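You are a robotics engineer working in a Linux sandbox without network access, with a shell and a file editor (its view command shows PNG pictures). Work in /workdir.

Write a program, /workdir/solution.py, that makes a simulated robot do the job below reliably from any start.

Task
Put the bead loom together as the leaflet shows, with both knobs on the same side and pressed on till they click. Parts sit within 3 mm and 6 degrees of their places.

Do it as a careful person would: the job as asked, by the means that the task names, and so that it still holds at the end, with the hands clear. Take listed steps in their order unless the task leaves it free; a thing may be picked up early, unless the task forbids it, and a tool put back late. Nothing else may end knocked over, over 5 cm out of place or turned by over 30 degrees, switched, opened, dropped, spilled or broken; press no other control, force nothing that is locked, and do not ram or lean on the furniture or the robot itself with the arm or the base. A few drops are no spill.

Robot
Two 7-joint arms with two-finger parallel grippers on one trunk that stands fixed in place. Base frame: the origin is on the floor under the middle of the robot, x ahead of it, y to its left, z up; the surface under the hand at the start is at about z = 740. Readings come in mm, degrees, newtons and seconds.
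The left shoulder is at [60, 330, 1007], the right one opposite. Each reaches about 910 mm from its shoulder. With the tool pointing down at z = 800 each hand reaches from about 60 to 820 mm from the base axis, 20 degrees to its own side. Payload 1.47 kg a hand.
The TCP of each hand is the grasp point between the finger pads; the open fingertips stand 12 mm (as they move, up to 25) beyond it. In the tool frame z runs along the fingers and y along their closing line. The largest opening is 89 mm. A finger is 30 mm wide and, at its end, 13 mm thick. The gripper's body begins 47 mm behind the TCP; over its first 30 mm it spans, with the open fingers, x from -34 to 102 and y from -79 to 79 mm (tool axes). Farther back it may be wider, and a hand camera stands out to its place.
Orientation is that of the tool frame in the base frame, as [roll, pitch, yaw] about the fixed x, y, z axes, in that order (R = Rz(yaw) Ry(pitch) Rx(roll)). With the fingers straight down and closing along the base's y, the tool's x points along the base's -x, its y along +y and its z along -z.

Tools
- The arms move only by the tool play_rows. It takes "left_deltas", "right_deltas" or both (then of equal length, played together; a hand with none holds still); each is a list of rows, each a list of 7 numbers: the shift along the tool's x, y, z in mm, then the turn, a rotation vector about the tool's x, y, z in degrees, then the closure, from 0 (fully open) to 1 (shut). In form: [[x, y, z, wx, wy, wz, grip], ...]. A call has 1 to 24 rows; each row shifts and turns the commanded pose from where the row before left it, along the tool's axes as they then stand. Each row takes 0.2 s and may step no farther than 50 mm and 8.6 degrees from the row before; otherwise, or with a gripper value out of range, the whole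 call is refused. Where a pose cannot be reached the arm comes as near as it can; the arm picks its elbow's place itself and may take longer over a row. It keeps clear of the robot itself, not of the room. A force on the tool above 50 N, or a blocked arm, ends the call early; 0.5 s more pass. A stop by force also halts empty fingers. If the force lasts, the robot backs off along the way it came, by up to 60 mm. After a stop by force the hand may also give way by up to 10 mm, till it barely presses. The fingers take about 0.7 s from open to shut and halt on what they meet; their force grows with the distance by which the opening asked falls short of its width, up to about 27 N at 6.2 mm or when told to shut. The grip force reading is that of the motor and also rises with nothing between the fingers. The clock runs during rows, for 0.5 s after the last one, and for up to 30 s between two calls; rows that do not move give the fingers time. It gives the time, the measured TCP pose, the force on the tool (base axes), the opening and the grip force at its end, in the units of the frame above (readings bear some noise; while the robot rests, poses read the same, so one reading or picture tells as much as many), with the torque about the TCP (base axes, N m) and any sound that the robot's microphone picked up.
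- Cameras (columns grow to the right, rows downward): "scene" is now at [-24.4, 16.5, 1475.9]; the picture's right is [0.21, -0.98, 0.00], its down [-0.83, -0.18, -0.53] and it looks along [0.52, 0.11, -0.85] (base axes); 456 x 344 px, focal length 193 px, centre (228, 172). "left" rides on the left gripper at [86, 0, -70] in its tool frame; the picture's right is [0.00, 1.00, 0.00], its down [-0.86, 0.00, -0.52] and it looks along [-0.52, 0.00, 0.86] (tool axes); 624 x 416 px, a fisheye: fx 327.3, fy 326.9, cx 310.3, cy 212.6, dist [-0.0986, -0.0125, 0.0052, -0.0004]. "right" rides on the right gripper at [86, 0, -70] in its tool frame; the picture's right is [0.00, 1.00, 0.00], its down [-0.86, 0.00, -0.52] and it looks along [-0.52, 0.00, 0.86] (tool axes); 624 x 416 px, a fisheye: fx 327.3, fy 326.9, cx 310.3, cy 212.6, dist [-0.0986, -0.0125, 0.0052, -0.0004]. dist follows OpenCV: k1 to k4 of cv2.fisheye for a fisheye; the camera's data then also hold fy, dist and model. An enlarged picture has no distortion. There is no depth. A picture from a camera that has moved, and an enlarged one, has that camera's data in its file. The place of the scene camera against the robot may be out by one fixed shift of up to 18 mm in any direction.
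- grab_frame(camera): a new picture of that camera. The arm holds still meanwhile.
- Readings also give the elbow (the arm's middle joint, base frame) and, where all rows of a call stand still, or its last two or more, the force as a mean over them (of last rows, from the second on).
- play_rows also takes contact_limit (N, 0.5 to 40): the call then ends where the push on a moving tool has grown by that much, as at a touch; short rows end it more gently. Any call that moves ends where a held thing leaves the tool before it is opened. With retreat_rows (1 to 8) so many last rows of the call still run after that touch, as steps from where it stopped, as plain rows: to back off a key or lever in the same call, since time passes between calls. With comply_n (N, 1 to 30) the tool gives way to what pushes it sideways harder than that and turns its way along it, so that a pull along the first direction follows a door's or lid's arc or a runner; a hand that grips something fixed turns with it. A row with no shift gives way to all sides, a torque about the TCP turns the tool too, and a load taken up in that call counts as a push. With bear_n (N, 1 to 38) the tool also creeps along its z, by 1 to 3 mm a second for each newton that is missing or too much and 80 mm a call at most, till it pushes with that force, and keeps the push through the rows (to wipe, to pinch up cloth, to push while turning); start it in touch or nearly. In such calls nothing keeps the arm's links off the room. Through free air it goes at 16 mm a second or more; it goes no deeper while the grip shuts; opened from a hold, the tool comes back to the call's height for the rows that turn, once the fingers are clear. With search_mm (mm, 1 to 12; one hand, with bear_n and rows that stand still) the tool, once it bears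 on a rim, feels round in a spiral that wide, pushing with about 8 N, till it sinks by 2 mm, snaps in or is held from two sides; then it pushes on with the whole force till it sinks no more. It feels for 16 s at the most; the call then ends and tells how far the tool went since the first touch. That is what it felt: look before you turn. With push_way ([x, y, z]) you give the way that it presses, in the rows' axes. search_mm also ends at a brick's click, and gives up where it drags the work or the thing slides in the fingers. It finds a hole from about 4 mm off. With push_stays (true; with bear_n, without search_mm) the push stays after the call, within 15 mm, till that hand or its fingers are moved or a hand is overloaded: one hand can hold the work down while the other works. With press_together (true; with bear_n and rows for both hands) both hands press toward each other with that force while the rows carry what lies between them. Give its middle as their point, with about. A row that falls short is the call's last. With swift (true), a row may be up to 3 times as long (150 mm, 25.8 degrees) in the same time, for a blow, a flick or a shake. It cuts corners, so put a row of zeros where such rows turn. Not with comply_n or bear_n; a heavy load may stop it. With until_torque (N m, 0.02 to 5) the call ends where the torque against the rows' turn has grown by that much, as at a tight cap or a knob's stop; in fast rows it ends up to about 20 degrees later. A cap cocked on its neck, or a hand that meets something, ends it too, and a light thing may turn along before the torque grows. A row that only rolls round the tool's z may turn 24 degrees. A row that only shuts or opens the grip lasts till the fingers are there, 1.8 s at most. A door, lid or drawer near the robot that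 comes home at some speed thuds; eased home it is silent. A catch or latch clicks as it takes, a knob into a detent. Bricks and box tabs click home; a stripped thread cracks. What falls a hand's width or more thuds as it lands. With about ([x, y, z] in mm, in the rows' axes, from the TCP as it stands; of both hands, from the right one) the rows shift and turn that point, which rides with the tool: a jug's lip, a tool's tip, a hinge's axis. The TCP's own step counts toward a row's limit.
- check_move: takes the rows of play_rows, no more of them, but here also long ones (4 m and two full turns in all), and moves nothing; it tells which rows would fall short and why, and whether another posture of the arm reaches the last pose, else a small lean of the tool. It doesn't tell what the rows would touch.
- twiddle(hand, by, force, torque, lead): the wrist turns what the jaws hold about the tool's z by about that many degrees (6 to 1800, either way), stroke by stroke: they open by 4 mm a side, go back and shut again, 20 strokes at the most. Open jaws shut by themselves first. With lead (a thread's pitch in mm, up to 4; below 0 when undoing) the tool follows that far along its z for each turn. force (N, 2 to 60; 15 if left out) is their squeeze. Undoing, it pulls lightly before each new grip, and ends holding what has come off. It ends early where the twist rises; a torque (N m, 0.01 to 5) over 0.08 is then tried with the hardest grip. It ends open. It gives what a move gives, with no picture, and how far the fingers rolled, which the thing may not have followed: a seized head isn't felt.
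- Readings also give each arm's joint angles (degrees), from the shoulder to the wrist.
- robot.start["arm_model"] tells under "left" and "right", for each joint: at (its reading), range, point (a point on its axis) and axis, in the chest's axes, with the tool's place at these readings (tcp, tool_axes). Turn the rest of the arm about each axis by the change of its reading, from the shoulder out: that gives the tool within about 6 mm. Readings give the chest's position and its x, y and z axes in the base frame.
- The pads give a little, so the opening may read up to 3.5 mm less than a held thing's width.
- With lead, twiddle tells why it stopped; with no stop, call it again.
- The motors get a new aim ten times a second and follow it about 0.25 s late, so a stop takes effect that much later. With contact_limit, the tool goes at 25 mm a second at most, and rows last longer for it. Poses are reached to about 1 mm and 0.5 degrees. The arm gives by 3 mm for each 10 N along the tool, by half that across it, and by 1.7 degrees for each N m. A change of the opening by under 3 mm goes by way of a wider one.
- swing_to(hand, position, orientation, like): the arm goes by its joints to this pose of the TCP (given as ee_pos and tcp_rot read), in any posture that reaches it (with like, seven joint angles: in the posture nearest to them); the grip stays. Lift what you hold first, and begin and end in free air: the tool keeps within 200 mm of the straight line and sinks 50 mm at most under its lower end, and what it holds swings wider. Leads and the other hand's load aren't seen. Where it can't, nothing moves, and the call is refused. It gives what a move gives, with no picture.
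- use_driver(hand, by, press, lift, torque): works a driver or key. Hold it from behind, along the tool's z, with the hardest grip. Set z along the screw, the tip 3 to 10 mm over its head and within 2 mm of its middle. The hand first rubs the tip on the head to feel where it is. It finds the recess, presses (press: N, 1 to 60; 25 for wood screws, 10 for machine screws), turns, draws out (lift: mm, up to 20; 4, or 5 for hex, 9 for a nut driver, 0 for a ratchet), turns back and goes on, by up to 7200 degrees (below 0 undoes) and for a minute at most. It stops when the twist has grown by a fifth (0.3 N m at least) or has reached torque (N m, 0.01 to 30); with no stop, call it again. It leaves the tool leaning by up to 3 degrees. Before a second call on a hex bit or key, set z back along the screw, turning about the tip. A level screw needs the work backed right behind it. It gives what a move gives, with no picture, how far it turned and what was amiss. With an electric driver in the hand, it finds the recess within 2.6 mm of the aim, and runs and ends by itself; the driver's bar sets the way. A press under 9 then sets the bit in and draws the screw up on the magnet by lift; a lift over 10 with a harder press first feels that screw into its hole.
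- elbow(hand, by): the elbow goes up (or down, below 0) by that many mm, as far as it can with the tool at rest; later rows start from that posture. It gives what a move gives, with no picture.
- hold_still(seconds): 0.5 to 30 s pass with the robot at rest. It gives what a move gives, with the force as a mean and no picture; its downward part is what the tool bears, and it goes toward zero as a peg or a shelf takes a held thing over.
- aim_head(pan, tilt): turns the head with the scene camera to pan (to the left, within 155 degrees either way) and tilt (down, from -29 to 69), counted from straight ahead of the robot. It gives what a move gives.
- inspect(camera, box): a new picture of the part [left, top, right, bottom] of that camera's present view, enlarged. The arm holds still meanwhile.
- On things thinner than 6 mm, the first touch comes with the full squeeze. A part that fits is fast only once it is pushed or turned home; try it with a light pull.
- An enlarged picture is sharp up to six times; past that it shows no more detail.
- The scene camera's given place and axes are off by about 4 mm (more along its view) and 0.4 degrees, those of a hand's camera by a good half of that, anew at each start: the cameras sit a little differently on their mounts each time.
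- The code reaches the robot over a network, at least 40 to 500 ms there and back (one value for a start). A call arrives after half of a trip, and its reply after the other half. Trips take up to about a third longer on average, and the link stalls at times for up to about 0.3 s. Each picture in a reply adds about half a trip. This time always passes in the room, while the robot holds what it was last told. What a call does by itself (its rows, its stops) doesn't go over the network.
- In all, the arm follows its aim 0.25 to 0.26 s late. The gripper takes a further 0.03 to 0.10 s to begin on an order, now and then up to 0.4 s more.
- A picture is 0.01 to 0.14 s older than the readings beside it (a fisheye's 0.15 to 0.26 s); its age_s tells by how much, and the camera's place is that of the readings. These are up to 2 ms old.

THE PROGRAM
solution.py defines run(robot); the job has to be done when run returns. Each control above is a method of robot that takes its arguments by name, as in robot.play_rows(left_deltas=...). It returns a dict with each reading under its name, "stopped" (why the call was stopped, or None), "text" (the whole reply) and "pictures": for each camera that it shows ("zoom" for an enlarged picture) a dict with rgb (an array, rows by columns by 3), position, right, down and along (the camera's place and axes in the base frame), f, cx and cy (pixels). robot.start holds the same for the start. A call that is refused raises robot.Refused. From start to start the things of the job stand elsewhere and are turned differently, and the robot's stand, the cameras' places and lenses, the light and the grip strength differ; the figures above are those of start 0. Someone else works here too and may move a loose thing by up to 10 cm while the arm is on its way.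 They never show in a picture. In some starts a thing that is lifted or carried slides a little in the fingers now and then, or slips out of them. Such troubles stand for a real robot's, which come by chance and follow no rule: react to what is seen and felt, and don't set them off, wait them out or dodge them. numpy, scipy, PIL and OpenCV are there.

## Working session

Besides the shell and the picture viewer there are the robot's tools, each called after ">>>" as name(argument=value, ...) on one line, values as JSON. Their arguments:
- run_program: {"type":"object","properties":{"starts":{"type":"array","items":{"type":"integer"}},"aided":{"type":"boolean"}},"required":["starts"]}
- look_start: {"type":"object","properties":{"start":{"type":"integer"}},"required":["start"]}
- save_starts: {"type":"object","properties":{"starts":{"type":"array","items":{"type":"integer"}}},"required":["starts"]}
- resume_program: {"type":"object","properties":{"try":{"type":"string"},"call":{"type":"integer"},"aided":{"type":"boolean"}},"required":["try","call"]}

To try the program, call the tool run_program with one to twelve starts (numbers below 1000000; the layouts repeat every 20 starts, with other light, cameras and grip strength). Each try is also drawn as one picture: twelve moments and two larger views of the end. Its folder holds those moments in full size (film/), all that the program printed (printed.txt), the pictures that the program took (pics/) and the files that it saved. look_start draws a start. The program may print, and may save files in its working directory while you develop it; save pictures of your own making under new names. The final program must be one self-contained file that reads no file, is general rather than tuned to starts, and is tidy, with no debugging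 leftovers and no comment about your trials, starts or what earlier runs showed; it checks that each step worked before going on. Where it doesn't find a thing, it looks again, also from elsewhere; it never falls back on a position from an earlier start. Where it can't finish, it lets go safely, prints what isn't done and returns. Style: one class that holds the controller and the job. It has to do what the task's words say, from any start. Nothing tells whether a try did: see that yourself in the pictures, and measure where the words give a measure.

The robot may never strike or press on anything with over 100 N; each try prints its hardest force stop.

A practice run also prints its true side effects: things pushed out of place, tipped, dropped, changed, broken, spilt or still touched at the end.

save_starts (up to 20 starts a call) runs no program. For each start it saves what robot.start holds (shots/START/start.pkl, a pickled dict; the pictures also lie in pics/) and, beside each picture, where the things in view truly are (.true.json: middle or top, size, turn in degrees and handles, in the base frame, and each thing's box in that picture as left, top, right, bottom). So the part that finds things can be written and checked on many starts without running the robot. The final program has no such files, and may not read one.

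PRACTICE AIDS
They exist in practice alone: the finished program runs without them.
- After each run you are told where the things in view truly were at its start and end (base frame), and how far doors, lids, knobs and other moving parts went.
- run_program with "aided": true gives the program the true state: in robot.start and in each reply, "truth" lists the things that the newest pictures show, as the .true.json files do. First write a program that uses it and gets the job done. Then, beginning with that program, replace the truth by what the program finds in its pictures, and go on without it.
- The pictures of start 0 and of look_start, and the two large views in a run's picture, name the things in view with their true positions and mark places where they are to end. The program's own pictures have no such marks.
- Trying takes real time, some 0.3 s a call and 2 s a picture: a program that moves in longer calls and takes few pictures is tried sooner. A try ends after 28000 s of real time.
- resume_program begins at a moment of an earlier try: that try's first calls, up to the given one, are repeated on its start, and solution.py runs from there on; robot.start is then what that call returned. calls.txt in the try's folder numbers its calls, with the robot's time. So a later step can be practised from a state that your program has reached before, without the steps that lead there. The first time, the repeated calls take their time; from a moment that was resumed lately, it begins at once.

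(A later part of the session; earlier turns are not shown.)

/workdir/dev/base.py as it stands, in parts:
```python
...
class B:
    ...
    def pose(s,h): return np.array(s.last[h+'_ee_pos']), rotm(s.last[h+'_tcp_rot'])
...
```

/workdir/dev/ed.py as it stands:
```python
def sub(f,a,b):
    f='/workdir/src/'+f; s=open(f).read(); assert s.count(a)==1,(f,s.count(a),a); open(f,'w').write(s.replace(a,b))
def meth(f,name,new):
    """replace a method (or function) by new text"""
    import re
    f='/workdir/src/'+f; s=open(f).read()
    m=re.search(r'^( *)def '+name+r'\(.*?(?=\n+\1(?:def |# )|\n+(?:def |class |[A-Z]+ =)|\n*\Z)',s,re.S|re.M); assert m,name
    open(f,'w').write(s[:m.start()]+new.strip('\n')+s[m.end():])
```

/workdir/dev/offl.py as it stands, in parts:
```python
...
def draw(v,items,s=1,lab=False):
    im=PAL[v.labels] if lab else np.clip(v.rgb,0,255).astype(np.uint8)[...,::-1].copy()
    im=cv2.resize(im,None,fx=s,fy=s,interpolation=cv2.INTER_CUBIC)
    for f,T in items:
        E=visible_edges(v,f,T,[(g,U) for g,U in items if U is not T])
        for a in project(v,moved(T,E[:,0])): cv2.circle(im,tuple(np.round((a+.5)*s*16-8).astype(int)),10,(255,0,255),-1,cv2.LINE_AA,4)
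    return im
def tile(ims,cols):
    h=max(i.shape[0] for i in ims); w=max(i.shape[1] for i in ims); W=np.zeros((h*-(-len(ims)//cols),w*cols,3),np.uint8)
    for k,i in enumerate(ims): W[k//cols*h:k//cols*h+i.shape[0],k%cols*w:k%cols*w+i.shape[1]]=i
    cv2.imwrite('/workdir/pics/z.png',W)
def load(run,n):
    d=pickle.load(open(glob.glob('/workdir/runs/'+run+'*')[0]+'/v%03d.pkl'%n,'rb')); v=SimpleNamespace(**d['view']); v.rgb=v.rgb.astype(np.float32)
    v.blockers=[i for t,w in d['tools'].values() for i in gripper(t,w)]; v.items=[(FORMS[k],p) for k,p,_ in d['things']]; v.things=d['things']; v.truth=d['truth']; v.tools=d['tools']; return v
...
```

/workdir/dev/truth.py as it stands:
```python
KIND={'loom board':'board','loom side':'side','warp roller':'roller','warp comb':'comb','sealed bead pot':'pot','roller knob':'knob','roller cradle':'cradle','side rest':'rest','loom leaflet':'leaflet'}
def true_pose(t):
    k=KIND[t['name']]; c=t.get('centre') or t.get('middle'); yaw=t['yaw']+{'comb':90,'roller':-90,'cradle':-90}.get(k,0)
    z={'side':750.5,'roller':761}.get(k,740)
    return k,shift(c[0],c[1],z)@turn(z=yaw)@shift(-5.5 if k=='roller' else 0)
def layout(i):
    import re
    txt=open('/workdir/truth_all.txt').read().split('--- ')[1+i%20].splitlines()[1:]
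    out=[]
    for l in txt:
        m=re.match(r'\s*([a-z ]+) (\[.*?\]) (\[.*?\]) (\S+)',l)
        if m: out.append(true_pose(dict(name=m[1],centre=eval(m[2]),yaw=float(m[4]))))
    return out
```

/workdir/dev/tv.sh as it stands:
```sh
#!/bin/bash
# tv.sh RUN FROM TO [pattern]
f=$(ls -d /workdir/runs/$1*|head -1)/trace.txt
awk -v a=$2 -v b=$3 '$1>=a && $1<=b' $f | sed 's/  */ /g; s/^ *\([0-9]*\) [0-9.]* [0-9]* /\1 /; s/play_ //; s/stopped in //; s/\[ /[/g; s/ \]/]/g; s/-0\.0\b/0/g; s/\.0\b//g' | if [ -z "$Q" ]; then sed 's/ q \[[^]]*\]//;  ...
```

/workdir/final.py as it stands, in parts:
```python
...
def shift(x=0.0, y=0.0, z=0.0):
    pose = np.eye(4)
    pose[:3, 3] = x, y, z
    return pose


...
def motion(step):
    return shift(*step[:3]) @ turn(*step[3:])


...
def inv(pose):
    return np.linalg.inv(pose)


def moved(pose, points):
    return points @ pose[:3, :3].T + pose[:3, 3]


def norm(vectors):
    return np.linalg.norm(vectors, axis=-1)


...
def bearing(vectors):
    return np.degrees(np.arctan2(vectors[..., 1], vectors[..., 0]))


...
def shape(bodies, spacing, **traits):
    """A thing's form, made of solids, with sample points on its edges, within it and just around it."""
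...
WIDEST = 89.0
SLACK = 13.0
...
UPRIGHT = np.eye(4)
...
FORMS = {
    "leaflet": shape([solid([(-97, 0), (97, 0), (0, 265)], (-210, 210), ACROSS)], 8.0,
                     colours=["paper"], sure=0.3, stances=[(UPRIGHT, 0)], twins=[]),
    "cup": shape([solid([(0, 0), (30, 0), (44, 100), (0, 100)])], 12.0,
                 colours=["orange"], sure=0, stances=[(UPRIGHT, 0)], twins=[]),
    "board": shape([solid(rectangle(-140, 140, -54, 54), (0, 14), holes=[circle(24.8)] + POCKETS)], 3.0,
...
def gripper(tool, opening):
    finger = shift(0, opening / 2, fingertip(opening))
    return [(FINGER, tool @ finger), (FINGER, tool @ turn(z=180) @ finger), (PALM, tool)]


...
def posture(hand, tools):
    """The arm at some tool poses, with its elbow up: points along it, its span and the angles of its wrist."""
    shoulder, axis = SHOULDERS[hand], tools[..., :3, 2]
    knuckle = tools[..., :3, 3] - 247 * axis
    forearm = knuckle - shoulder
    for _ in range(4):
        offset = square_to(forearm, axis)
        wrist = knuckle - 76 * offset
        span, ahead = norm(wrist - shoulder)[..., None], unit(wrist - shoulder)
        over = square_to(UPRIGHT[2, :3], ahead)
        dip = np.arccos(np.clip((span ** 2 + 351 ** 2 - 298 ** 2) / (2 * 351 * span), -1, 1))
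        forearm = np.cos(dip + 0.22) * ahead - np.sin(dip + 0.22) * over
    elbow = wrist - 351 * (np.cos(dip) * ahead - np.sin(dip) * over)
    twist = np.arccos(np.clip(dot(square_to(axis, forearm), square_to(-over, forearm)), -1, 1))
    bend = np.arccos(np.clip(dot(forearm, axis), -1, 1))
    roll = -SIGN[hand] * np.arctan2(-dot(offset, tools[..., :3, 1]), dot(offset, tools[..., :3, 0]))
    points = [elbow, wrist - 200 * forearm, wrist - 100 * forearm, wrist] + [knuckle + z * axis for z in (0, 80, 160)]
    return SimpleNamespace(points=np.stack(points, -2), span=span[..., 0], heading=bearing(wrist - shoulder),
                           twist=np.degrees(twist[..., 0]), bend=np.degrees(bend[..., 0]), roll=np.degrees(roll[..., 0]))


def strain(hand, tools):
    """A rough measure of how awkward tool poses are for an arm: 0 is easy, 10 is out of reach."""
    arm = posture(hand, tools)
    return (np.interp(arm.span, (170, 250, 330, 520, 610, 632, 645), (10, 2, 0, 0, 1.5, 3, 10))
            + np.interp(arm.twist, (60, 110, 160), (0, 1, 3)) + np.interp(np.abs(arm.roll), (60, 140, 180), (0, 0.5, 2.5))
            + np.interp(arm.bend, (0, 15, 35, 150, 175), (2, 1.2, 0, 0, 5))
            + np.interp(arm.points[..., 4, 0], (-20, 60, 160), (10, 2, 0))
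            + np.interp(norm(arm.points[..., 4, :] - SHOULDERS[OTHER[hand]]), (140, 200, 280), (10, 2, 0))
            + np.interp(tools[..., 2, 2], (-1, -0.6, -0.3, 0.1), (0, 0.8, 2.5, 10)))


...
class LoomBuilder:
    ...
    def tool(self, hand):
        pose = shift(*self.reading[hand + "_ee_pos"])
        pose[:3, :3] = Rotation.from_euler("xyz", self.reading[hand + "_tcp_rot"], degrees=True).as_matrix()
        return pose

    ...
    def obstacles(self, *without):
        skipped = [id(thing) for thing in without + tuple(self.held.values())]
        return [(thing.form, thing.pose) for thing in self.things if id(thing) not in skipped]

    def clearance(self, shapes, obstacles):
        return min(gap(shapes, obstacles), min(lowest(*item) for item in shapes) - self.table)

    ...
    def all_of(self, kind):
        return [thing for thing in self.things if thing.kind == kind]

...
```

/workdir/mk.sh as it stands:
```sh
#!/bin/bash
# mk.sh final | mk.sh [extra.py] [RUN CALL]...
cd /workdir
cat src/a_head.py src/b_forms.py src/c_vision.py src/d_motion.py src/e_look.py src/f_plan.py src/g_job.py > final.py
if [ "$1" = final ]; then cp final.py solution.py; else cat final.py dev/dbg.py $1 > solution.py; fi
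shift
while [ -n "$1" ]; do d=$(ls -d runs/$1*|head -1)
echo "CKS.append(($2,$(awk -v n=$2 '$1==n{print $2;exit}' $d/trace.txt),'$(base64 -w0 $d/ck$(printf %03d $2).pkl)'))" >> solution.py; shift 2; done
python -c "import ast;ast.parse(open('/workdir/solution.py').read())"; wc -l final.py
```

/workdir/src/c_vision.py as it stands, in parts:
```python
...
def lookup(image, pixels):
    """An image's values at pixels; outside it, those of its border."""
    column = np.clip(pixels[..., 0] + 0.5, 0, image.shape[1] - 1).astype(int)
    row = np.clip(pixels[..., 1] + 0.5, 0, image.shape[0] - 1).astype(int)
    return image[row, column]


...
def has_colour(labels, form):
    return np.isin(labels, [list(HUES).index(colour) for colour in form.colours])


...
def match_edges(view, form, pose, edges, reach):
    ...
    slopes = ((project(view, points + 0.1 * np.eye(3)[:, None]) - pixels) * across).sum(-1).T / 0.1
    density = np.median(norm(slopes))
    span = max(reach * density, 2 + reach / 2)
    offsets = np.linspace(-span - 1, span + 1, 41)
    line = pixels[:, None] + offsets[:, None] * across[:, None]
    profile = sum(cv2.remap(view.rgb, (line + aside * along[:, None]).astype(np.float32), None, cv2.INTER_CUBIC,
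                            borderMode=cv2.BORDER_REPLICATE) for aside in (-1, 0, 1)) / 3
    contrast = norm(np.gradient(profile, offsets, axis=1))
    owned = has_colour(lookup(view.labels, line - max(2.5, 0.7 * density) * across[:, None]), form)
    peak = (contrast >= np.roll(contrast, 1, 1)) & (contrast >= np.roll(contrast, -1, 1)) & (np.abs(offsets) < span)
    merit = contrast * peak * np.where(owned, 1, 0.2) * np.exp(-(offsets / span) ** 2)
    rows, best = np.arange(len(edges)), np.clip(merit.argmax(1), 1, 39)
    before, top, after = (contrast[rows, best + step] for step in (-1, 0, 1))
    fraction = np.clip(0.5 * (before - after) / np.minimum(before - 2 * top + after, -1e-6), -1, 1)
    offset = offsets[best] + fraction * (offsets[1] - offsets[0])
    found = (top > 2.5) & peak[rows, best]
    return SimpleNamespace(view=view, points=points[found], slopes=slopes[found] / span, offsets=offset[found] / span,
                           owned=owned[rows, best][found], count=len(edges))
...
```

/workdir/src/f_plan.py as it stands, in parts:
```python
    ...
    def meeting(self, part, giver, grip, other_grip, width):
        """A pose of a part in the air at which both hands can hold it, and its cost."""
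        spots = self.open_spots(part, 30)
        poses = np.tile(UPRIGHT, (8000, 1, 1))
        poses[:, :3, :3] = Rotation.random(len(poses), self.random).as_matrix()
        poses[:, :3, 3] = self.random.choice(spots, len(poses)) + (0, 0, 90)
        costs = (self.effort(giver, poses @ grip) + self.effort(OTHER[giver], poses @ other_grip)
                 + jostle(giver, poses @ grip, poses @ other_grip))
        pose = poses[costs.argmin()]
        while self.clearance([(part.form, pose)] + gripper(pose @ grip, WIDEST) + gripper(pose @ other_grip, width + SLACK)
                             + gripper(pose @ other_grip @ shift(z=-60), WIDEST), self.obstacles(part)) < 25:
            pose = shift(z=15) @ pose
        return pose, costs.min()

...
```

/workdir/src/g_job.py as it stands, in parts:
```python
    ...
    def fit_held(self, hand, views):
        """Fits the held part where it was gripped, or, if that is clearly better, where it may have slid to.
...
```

```bash
cd /workdir && W=150 dev/tv.sh 025_start40 463 512 'fit \|check_hold\|shoot\|side_view' | grep -v '^48[1-9]\|^49[01]' | head -40; W=150 dev/tv.sh 025_start40 640 800 '< check_hold\|< press\|forget\|< find\|! place' | head -30; ls runs/025_start40/v0[89]* runs/025_start40/v10* | xargs -n1 basename | tr '\n' ' '
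```

```text
464 > check_hold right
465 < shoot view#98 
465 fit fit(0.74,39)<485.2 -215.6 758.8|2.8 3.7 -152.7>
465 fit fit(0.82,31)<484.3 -215.6 757.9|0.4 0.8 -152.7>
465 < check_hold None <16.6 -0.1 25.8|-144.8 -29.9 125.3>err[-0.5 0.5 1.8] yaw 82/-152.7 tilt 0
468 > check_hold right True
469 < shoot view#99 
469 fit fit(0.60,49)<396.1 -168.9 791.4|91.2 75.1 61.2>
469 fit fit(0.48,47)<396.2 -169.5 789.9|79 74.9 51.2>
469 > side_view left knob<397.1 -169.5 791.5|91.3 75.1 61.3>
474 < shoot view#100 
477 < side_view [view#100] 
477 fit fit(0.40,112)<397 -169.1 791.4|91.1 75.1 61.2>
477 fit fit(0.70,88)<394 -170.7 786.9|87.7 75.1 58.4>
477 fit fit(0.70,89)<393.9 -170.8 787|87.9 76.6 58.7>
477 < check_hold None <14.3 0 30.9|-145.8 -29.3 125.8>err[-2.2 -2.1 -6.] yaw -120/58.4 tilt 87
492 < shoot view#104 
492 fit fit(0.82,47)<394.1 -170.6 786.8|87.7 75.1 58.3>
492 fit fit(0.82,47)<394.3 -170.4 787.1|88.6 75.1 59>
492 < check_hold None <14.3 0.3 30.9|-145.8 -29.3 125.8>err[-2.1 -2. -6.1] yaw -120/58.3 tilt 87
509 > check_hold right True
510 < shoot view#105 
510 fit fit(0.74,47)<392.3 -165 790.2|93 74.9 63.3>
510 fit fit(0.72,47)<392.4 -164.7 790.3|94.5 74.9 64.5>
510 > side_view left knob<392.1 -164.8 790.2|93 74.9 63.3>
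511 < shoot view#106 
511 < side_view [view#106] 
511 fit fit(0.63,60)<392.3 -164.9 790.1|93 74.9 63.3>
511 fit fit(0.52,63)<394.4 -163.9 796.2|95 74.9 65.5>
511 fit fit(0.50,67)<393.9 -162.1 796.6|88.3 74.6 58.7>
511 < check_hold None <14.2 0.3 30.8|-145.8 -29.3 125.8>err[-1.8 -2.4 -5.] yaw -120/63.3 tilt 89
641 < check_hold None <14.2 -0.1 30.8|-145.8 -29.3 125.8>err[1.4 4.2 -4.1] yaw -121/58.8 tilt 89
660 < check_hold None <14.2 -0.1 30.9|-145.8 -29.3 125.8>err[1.3 4.2 -4.] yaw -121/58.8 tilt 89
673 < press False 
677 < check_hold None <14.3 -0.1 31|-145.8 -29.3 125.8>err[1.5 3.9 -4.2] yaw -123/58.4 tilt 89
691 < press False 
694 < check_hold None <14.3 0 30.9|-145.8 -29.3 125.8>err[1.5 3.6 -4.9] yaw -122/58.4 tilt 89
708 < press False 
711 < check_hold None <14.3 0 30.9|-145.8 -29.3 125.8>err[1.7 3.7 -4.4] yaw -122/58.4 tilt 89
726 < press False 
730 < check_hold None <14.2 -0.1 30.8|-145.8 -29.3 125.8>err[2. 3.8 -4.1] yaw -122/58.5 tilt 89
742 < press False 
745 < check_hold None <14.2 0.1 30.8|-145.8 -29.3 125.8>err[1.2 4.1 -4.5] yaw -122/58.5 tilt 88
757 < press False 
760 < check_hold None <14.4 -0.1 31|-145.8 -29.3 125.8>err[1.9 4.5 -4.3] yaw -122/58.4 tilt 88
773 < press False 
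775 ! place the knob does not go in
798 ! place the right hand was stopped on its way: row 22 (right hand): the held thing left the tool; the commanded pose is now the measured one
798 > forget knob<406.8 -271.8 870.3|59 50.9 -26.7>
v083.pkl v085.pkl v089.pkl v090.pkl v091.pkl v093.pkl v094.pkl v097.pkl v098.pkl v099.pkl v101.pkl v102.pkl v103.pkl v104.pkl v105.pkl v106.pkl v107.pkl v108.pkl v109.pkl 
```

```bash
cd /workdir && cat > /tmp/a.py <<'E'
exec(open('/workdir/dev/offl.py').read())
ims=[]
for n in (97,98,99,105,106,107):
    v=load('025_start40',n); it=[i for i in v.items if i[0] is FORMS['knob']]
    s=480/v.rgb.shape[1]; ims.append(draw(v,it,s)); print(n,v.rgb.shape,[ (t['centre'],t['tilt']) for t in v.truth if t['name']=='roller knob'])
tile(ims,3)
E
python /tmp/a.py
```

```text
97 (624, 624, 3) [([514.0, -44.0, 749.0], 0), ([486.0, -212.0, 755.0], 0)]
98 (624, 624, 3) [([514.0, -44.0, 749.0], 0), ([485.0, -216.0, 766.0], 0)]
99 (624, 624, 3) [([514.0, -44.0, 749.0], 0), ([404.0, -173.0, 793.0], 87)]
105 (624, 624, 3) [([514.0, -44.0, 749.0], 0), ([402.0, -167.0, 795.0], 89)]
106 (624, 624, 3) [([514.0, -44.0, 749.0], 0), ([402.0, -167.0, 795.0], 89)]
107 (624, 624, 3) [([514.0, -44.0, 749.0], 0), ([402.0, -167.0, 796.0], 88)]
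```

View /workdir/pics/z.png

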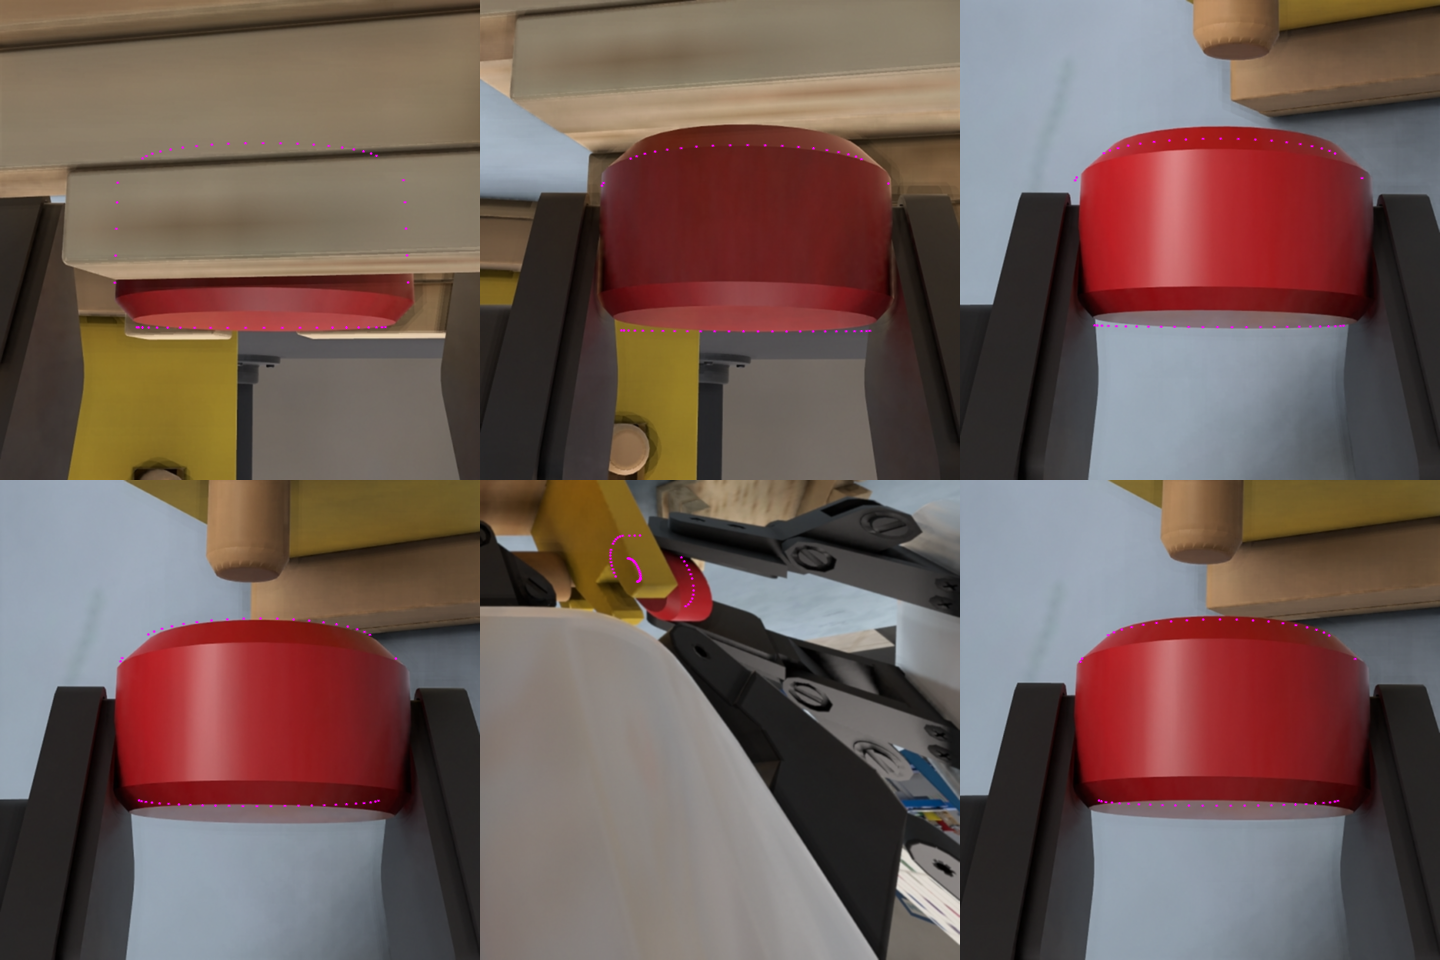

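```bash
cd /workdir && cat > dev/kb.py <<'E'
# held-knob benchmark
import sys; A=sys.argv[1:]; sys.argv=sys.argv[:1]
exec(open('/workdir/dev/ft.py').read())
import os
def groups():
    for run in sorted(glob.glob('/workdir/runs/02[345]*')+glob.glob('/workdir/runs/03*')):
        cur=None
        for l in open(run+'/trace.txt'):
            if '> check_hold' in l: cur=[l.split()[5],[]]
            elif cur and '< shoot' in l: cur[1].append(int(l.split('#')[1].split()[0]))
            elif cur and '< check_hold' in l:
                if all(os.path.exists(run+'/v%03d.pkl'%n) for n in cur[1]): yield run.split('/')[-1],int(l.split()[0]),cur[0],cur[1]
                cur=None
rg=np.random.default_rng(1); out={1:[],2:[]}; seen={}
for name,call,hand,nums in groups():
    if seen.get((name,len(nums)),0)>=2 and name!='025_start40': continue
    vs=[load(name,n) for n in nums]; tool,w=vs[-1].tools[hand]
    if not 29<w<34: continue
    seen[name,len(nums)]=seen.get((name,len(nums)),0)+1
    if seen[name,len(nums)]>5: continue
    b=object.__new__(LoomBuilder); b.random=rg; b.things=[SimpleNamespace(kind=k,form=FORMS[k],pose=p,slot=s) for k,p,s in vs[-1].things]
    part=min(b.all_of('knob'),key=lambda t:norm(t.pose[:3,3]-tool[:3,3])); b.held={hand:part}; b.tool=lambda h:tool
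    ts=[np.array(t['centre']) for t in vs[-1].truth if t['name']=='roller knob']; mid=lambda p:moved(p,part.form.middle)
    if not ts: continue
    t=min(ts,key=lambda t:norm(t-mid(part.pose))); p0=part.pose; e0=norm(t-mid(p0))
    if e0>12: continue
    if e0>2.5: p0=shift(*t-mid(p0))@p0
    es=[]
    for k in range(5):
        n=rg.normal(size=3)*(2.5,2.5,4)*(k>0); F=shift(*mid(p0)-tool[:3,3])@tool
        part.pose=F@motion((n[0],0,n[1],0,n[2],0))@inv(F)@p0; part.gripped=inv(tool)@part.pose
        f=b.fit_held(hand,vs); es.append((norm(mid(f.pose)-t),f.share))
    out[len(nums)]+=es
    if A: print(name,call,nums,'e0 %.1f'%e0,' '.join('%.1f/%.2f'%e for e in es))
for k,v in out.items():
    v=np.array(v); print(k,len(v),'unperturbed mean %.2f share %.2f'%tuple(v[::5].mean(0)),'| all mean %.2f, >3mm %d, >3mm and share>0.6 %d'%(v[:,0].mean(),(v[:,0]>3).sum(),((v[:,0]>3)&(v[:,1]>0.6)).sum()))
E
time python dev/kb.py; cp src/c_vision.py /tmp/c_old.py; cat > /tmp/e.py <<'E'
exec(open('/workdir/dev/ed.py').read())
sub('c_vision.py','''    owned = has_colour(lookup(view.labels, line - max(2.5, 0.7 * density) * across[:, None]), form)
''','''    outwards = max(2.5, 0.7 * density) * across[:, None]
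    owned = has_colour(lookup(view.labels, line - outwards), form)
    if form is FORMS["knob"]:
        # Its bevels look like outlines, but have red on both sides.
        owned &= ~has_colour(lookup(view.labels, line + outwards), form) | (norm(edges[:, :1, :2]) < 8)
''')
E
python /tmp/e.py; time python dev/kb.py 1 | tail -32
```

```text
1 65 unperturbed mean 0.83 share 0.69 | all mean 1.66, >3mm 9, >3mm and share>0.6 2
2 50 unperturbed mean 1.27 share 0.64 | all mean 1.82, >3mm 3, >3mm and share>0.6 0
023_start21 351 [80] e0 0.1 1.1/0.90 4.5/0.64 1.2/0.89 1.1/0.90 1.1/0.90
023_start23 276 [65] e0 5.1 0.5/0.68 1.1/0.70 0.8/0.69 0.8/0.69 0.8/0.68
023_start23 286 [66, 67] e0 5.1 0.5/0.74 0.8/0.81 0.8/0.81 0.8/0.81 0.8/0.81
023_start23 337 [77, 78] e0 1.0 1.1/0.80 1.1/0.92 1.1/0.91 1.1/0.92 1.1/0.91
023_start25 221 [53] e0 1.2 1.5/0.73 4.4/0.58 1.1/0.74 1.5/0.74 2.6/0.73
023_start26 211 [50, 51] e0 1.7 1.8/0.53 2.0/0.50 2.0/0.51 1.9/0.40 2.0/0.51
023_start28 198 [49] e0 4.9 0.2/0.83 2.3/0.77 1.7/0.82 1.9/0.82 1.1/0.82
023_start28 207 [50, 51] e0 5.1 0.9/0.57 1.4/0.69 1.4/0.67 1.4/0.68 1.4/0.70
023_start28 246 [60] e0 4.6 0.3/0.85 0.4/0.73 5.9/0.46 0.7/0.81 0.6/0.83
025_start40 465 [98] e0 1.9 3.6/0.85 1.1/0.83 1.6/0.77 0.8/0.78 1.0/0.82
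025_start40 492 [104] e0 6.7 0.5/0.46 2.2/0.48 2.3/0.52 3.1/0.50 1.3/0.46
025_start40 511 [105, 106] e0 5.8 0.7/0.49 1.8/0.44 1.9/0.45 1.7/0.44 1.7/0.44
025_start40 529 [107] e0 6.3 0.3/0.44 1.4/0.80 3.0/0.37 0.2/0.52 0.2/0.63
025_start40 547 [108] e0 6.7 0.7/0.44 2.4/0.44 0.3/0.67 4.1/0.37 2.6/0.44
025_start40 563 [109, 110] e0 6.1 0.4/0.48 1.3/0.63 1.3/0.60 1.3/0.56 0.9/0.65
025_start40 578 [111] e0 6.2 0.3/0.52 2.2/0.39 1.2/0.43 1.7/0.50 4.1/0.41
025_start40 677 [122, 123] e0 5.9 2.3/0.61 4.1/0.54 2.3/0.64 2.3/0.61 7.4/0.50
025_start40 730 [126, 127] e0 6.0 2.7/0.59 2.7/0.61 2.7/0.61 2.8/0.61 2.7/0.62
025_start44 865 [173] e0 1.5 1.6/0.78 2.1/0.78 2.0/0.76 1.2/0.80 1.1/0.78
030_start46 340 [75] e0 0.7 0.8/0.82 2.9/0.73 2.7/0.72 1.5/0.78 1.4/0.64
030_start46 350 [76, 77] e0 0.7 1.0/0.42 2.4/0.49 2.9/0.38 2.6/0.48 2.0/0.45
030_start46 365 [81] e0 1.0 1.1/0.80 3.3/0.84 1.0/0.80 1.1/0.79 0.9/0.79
030_start46 405 [87, 88] e0 0.8 2.1/0.85 2.1/0.85 2.1/0.85 2.1/0.85 2.1/0.80
1 65 unperturbed mean 0.96 share 0.70 | all mean 1.63, >3mm 9, >3mm and share>0.6 3
2 50 unperturbed mean 1.35 share 0.61 | all mean 1.84, >3mm 2, >3mm and share>0.6 0
real	0m10.369s
user	0m10.122s
sys	0m0.164s

real	0m10.587s
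user	0m10.653s
sys	0m0.124s
```

```bash
cd /workdir && cp /tmp/c_old.py src/c_vision.py && ./mk.sh final && awk 'length>120{print FILENAME":"FNR": "length}' src/*.py; python -m pyflakes final.py 2>&1 | head; python - <<'E'
import re,ast
s=open('/workdir/final.py').read(); t=ast.parse(s)
names=[n.name for n in ast.walk(t) if isinstance(n,ast.FunctionDef)]+[x.id for n in t.body if isinstance(n,ast.Assign) for x in n.targets if isinstance(x,ast.Name)]
print([n for n in names if len(re.findall(r'\b'+n+r'\b',s))<2])
for f in ast.walk(t):
    if isinstance(f,ast.FunctionDef):
        st={n.id for n in ast.walk(f) if isinstance(n,ast.Name) and isinstance(n.ctx,ast.Store)}|{a.arg for a in f.args.args}; ld={n.id for n in ast.walk(f) if isinstance(n,ast.Name) and isinstance(n.ctx,ast.Load)}
        if st-ld-{'_'}: print(f.name,st-ld-{'_'})
E
grep -n '#' final.py | grep -v '^\d*:    # [A-Z][a-z]*$' | cut -c1-150
```

```text
1753 final.py
src/b_forms.py:115: 121
src/b_forms.py:122: 122
src/f_plan.py:131: 123
python3.13: No module named pyflakes
['run', '__init__']
crowding {'self'}
only {'self'}
14:# Poses
76:# Shapes
228:# sure: the share of a thing's edges that close pictures must bear out; stances: the ways it can lie, with the height
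229:# of what it lies on; twins: poses with nearly the same outline.
252:# The leaflet has the floor's colour, so it is known by the foot of its front against the table.
256:# The cup's lid is white, so it is known by its foot.
401:# Pictures
403:# Logarithms of red over green and of blue over green, counted from those of the table top.
700:    # Readings and the room
728:    # Moving
858:    # Looking
922:    # Knowing where things are
1119:    # Planning
1306:    # Handling
1608:    # The jobgrep: warning: stray \ before d
```

```bash
cd /workdir && cat > /tmp/e.py <<'E'
exec(open('/workdir/dev/ed.py').read())
sub('b_forms.py','''    return SimpleNamespace(points=np.stack(points, -2), span=span[..., 0], heading=bearing(wrist - shoulder),
                           twist=np.degrees(twist[..., 0]), bend=np.degrees(bend[..., 0]), roll=np.degrees(roll[..., 0]))''','''    twist, bend, roll = np.degrees([twist, bend, roll])[..., 0]
    return SimpleNamespace(points=np.stack(points, -2), span=span[..., 0], heading=bearing(wrist - shoulder),
                           twist=twist, bend=bend, roll=roll)''')
sub('b_forms.py','''            + np.interp(arm.twist, (60, 110, 160), (0, 1, 3)) + np.interp(np.abs(arm.roll), (60, 140, 180), (0, 0.5, 2.5))
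''','''            + np.interp(arm.twist, (60, 110, 160), (0, 1, 3))
            + np.interp(np.abs(arm.roll), (60, 140, 180), (0, 0.5, 2.5))
''')
sub('f_plan.py','''        while self.clearance([(part.form, pose)] + gripper(pose @ grip, WIDEST) + gripper(pose @ other_grip, width + SLACK)
                             + gripper(pose @ other_grip @ shift(z=-60), WIDEST), self.obstacles(part)) < 25:
            pose = shift(z=15) @ pose
''','''        shapes = ([(part.form, UPRIGHT)] + gripper(grip, WIDEST) + gripper(other_grip, width + SLACK)
                  + gripper(other_grip @ shift(z=-60), WIDEST))
        while self.clearance([(form, pose @ place) for form, place in shapes], self.obstacles(part)) < 25:
            pose = shift(z=15) @ pose
''')
E
python /tmp/e.py; ./mk.sh final; awk 'length>120' final.py; python dev/pl1.py 1 | grep -v "^pot\|^side\|^comb\|pick" | tail -3
```

```text
1756 final.py
  direct_plan None 0.3s
  table_plan None 1.1s
  hand_plan 6.8 8.8s
```

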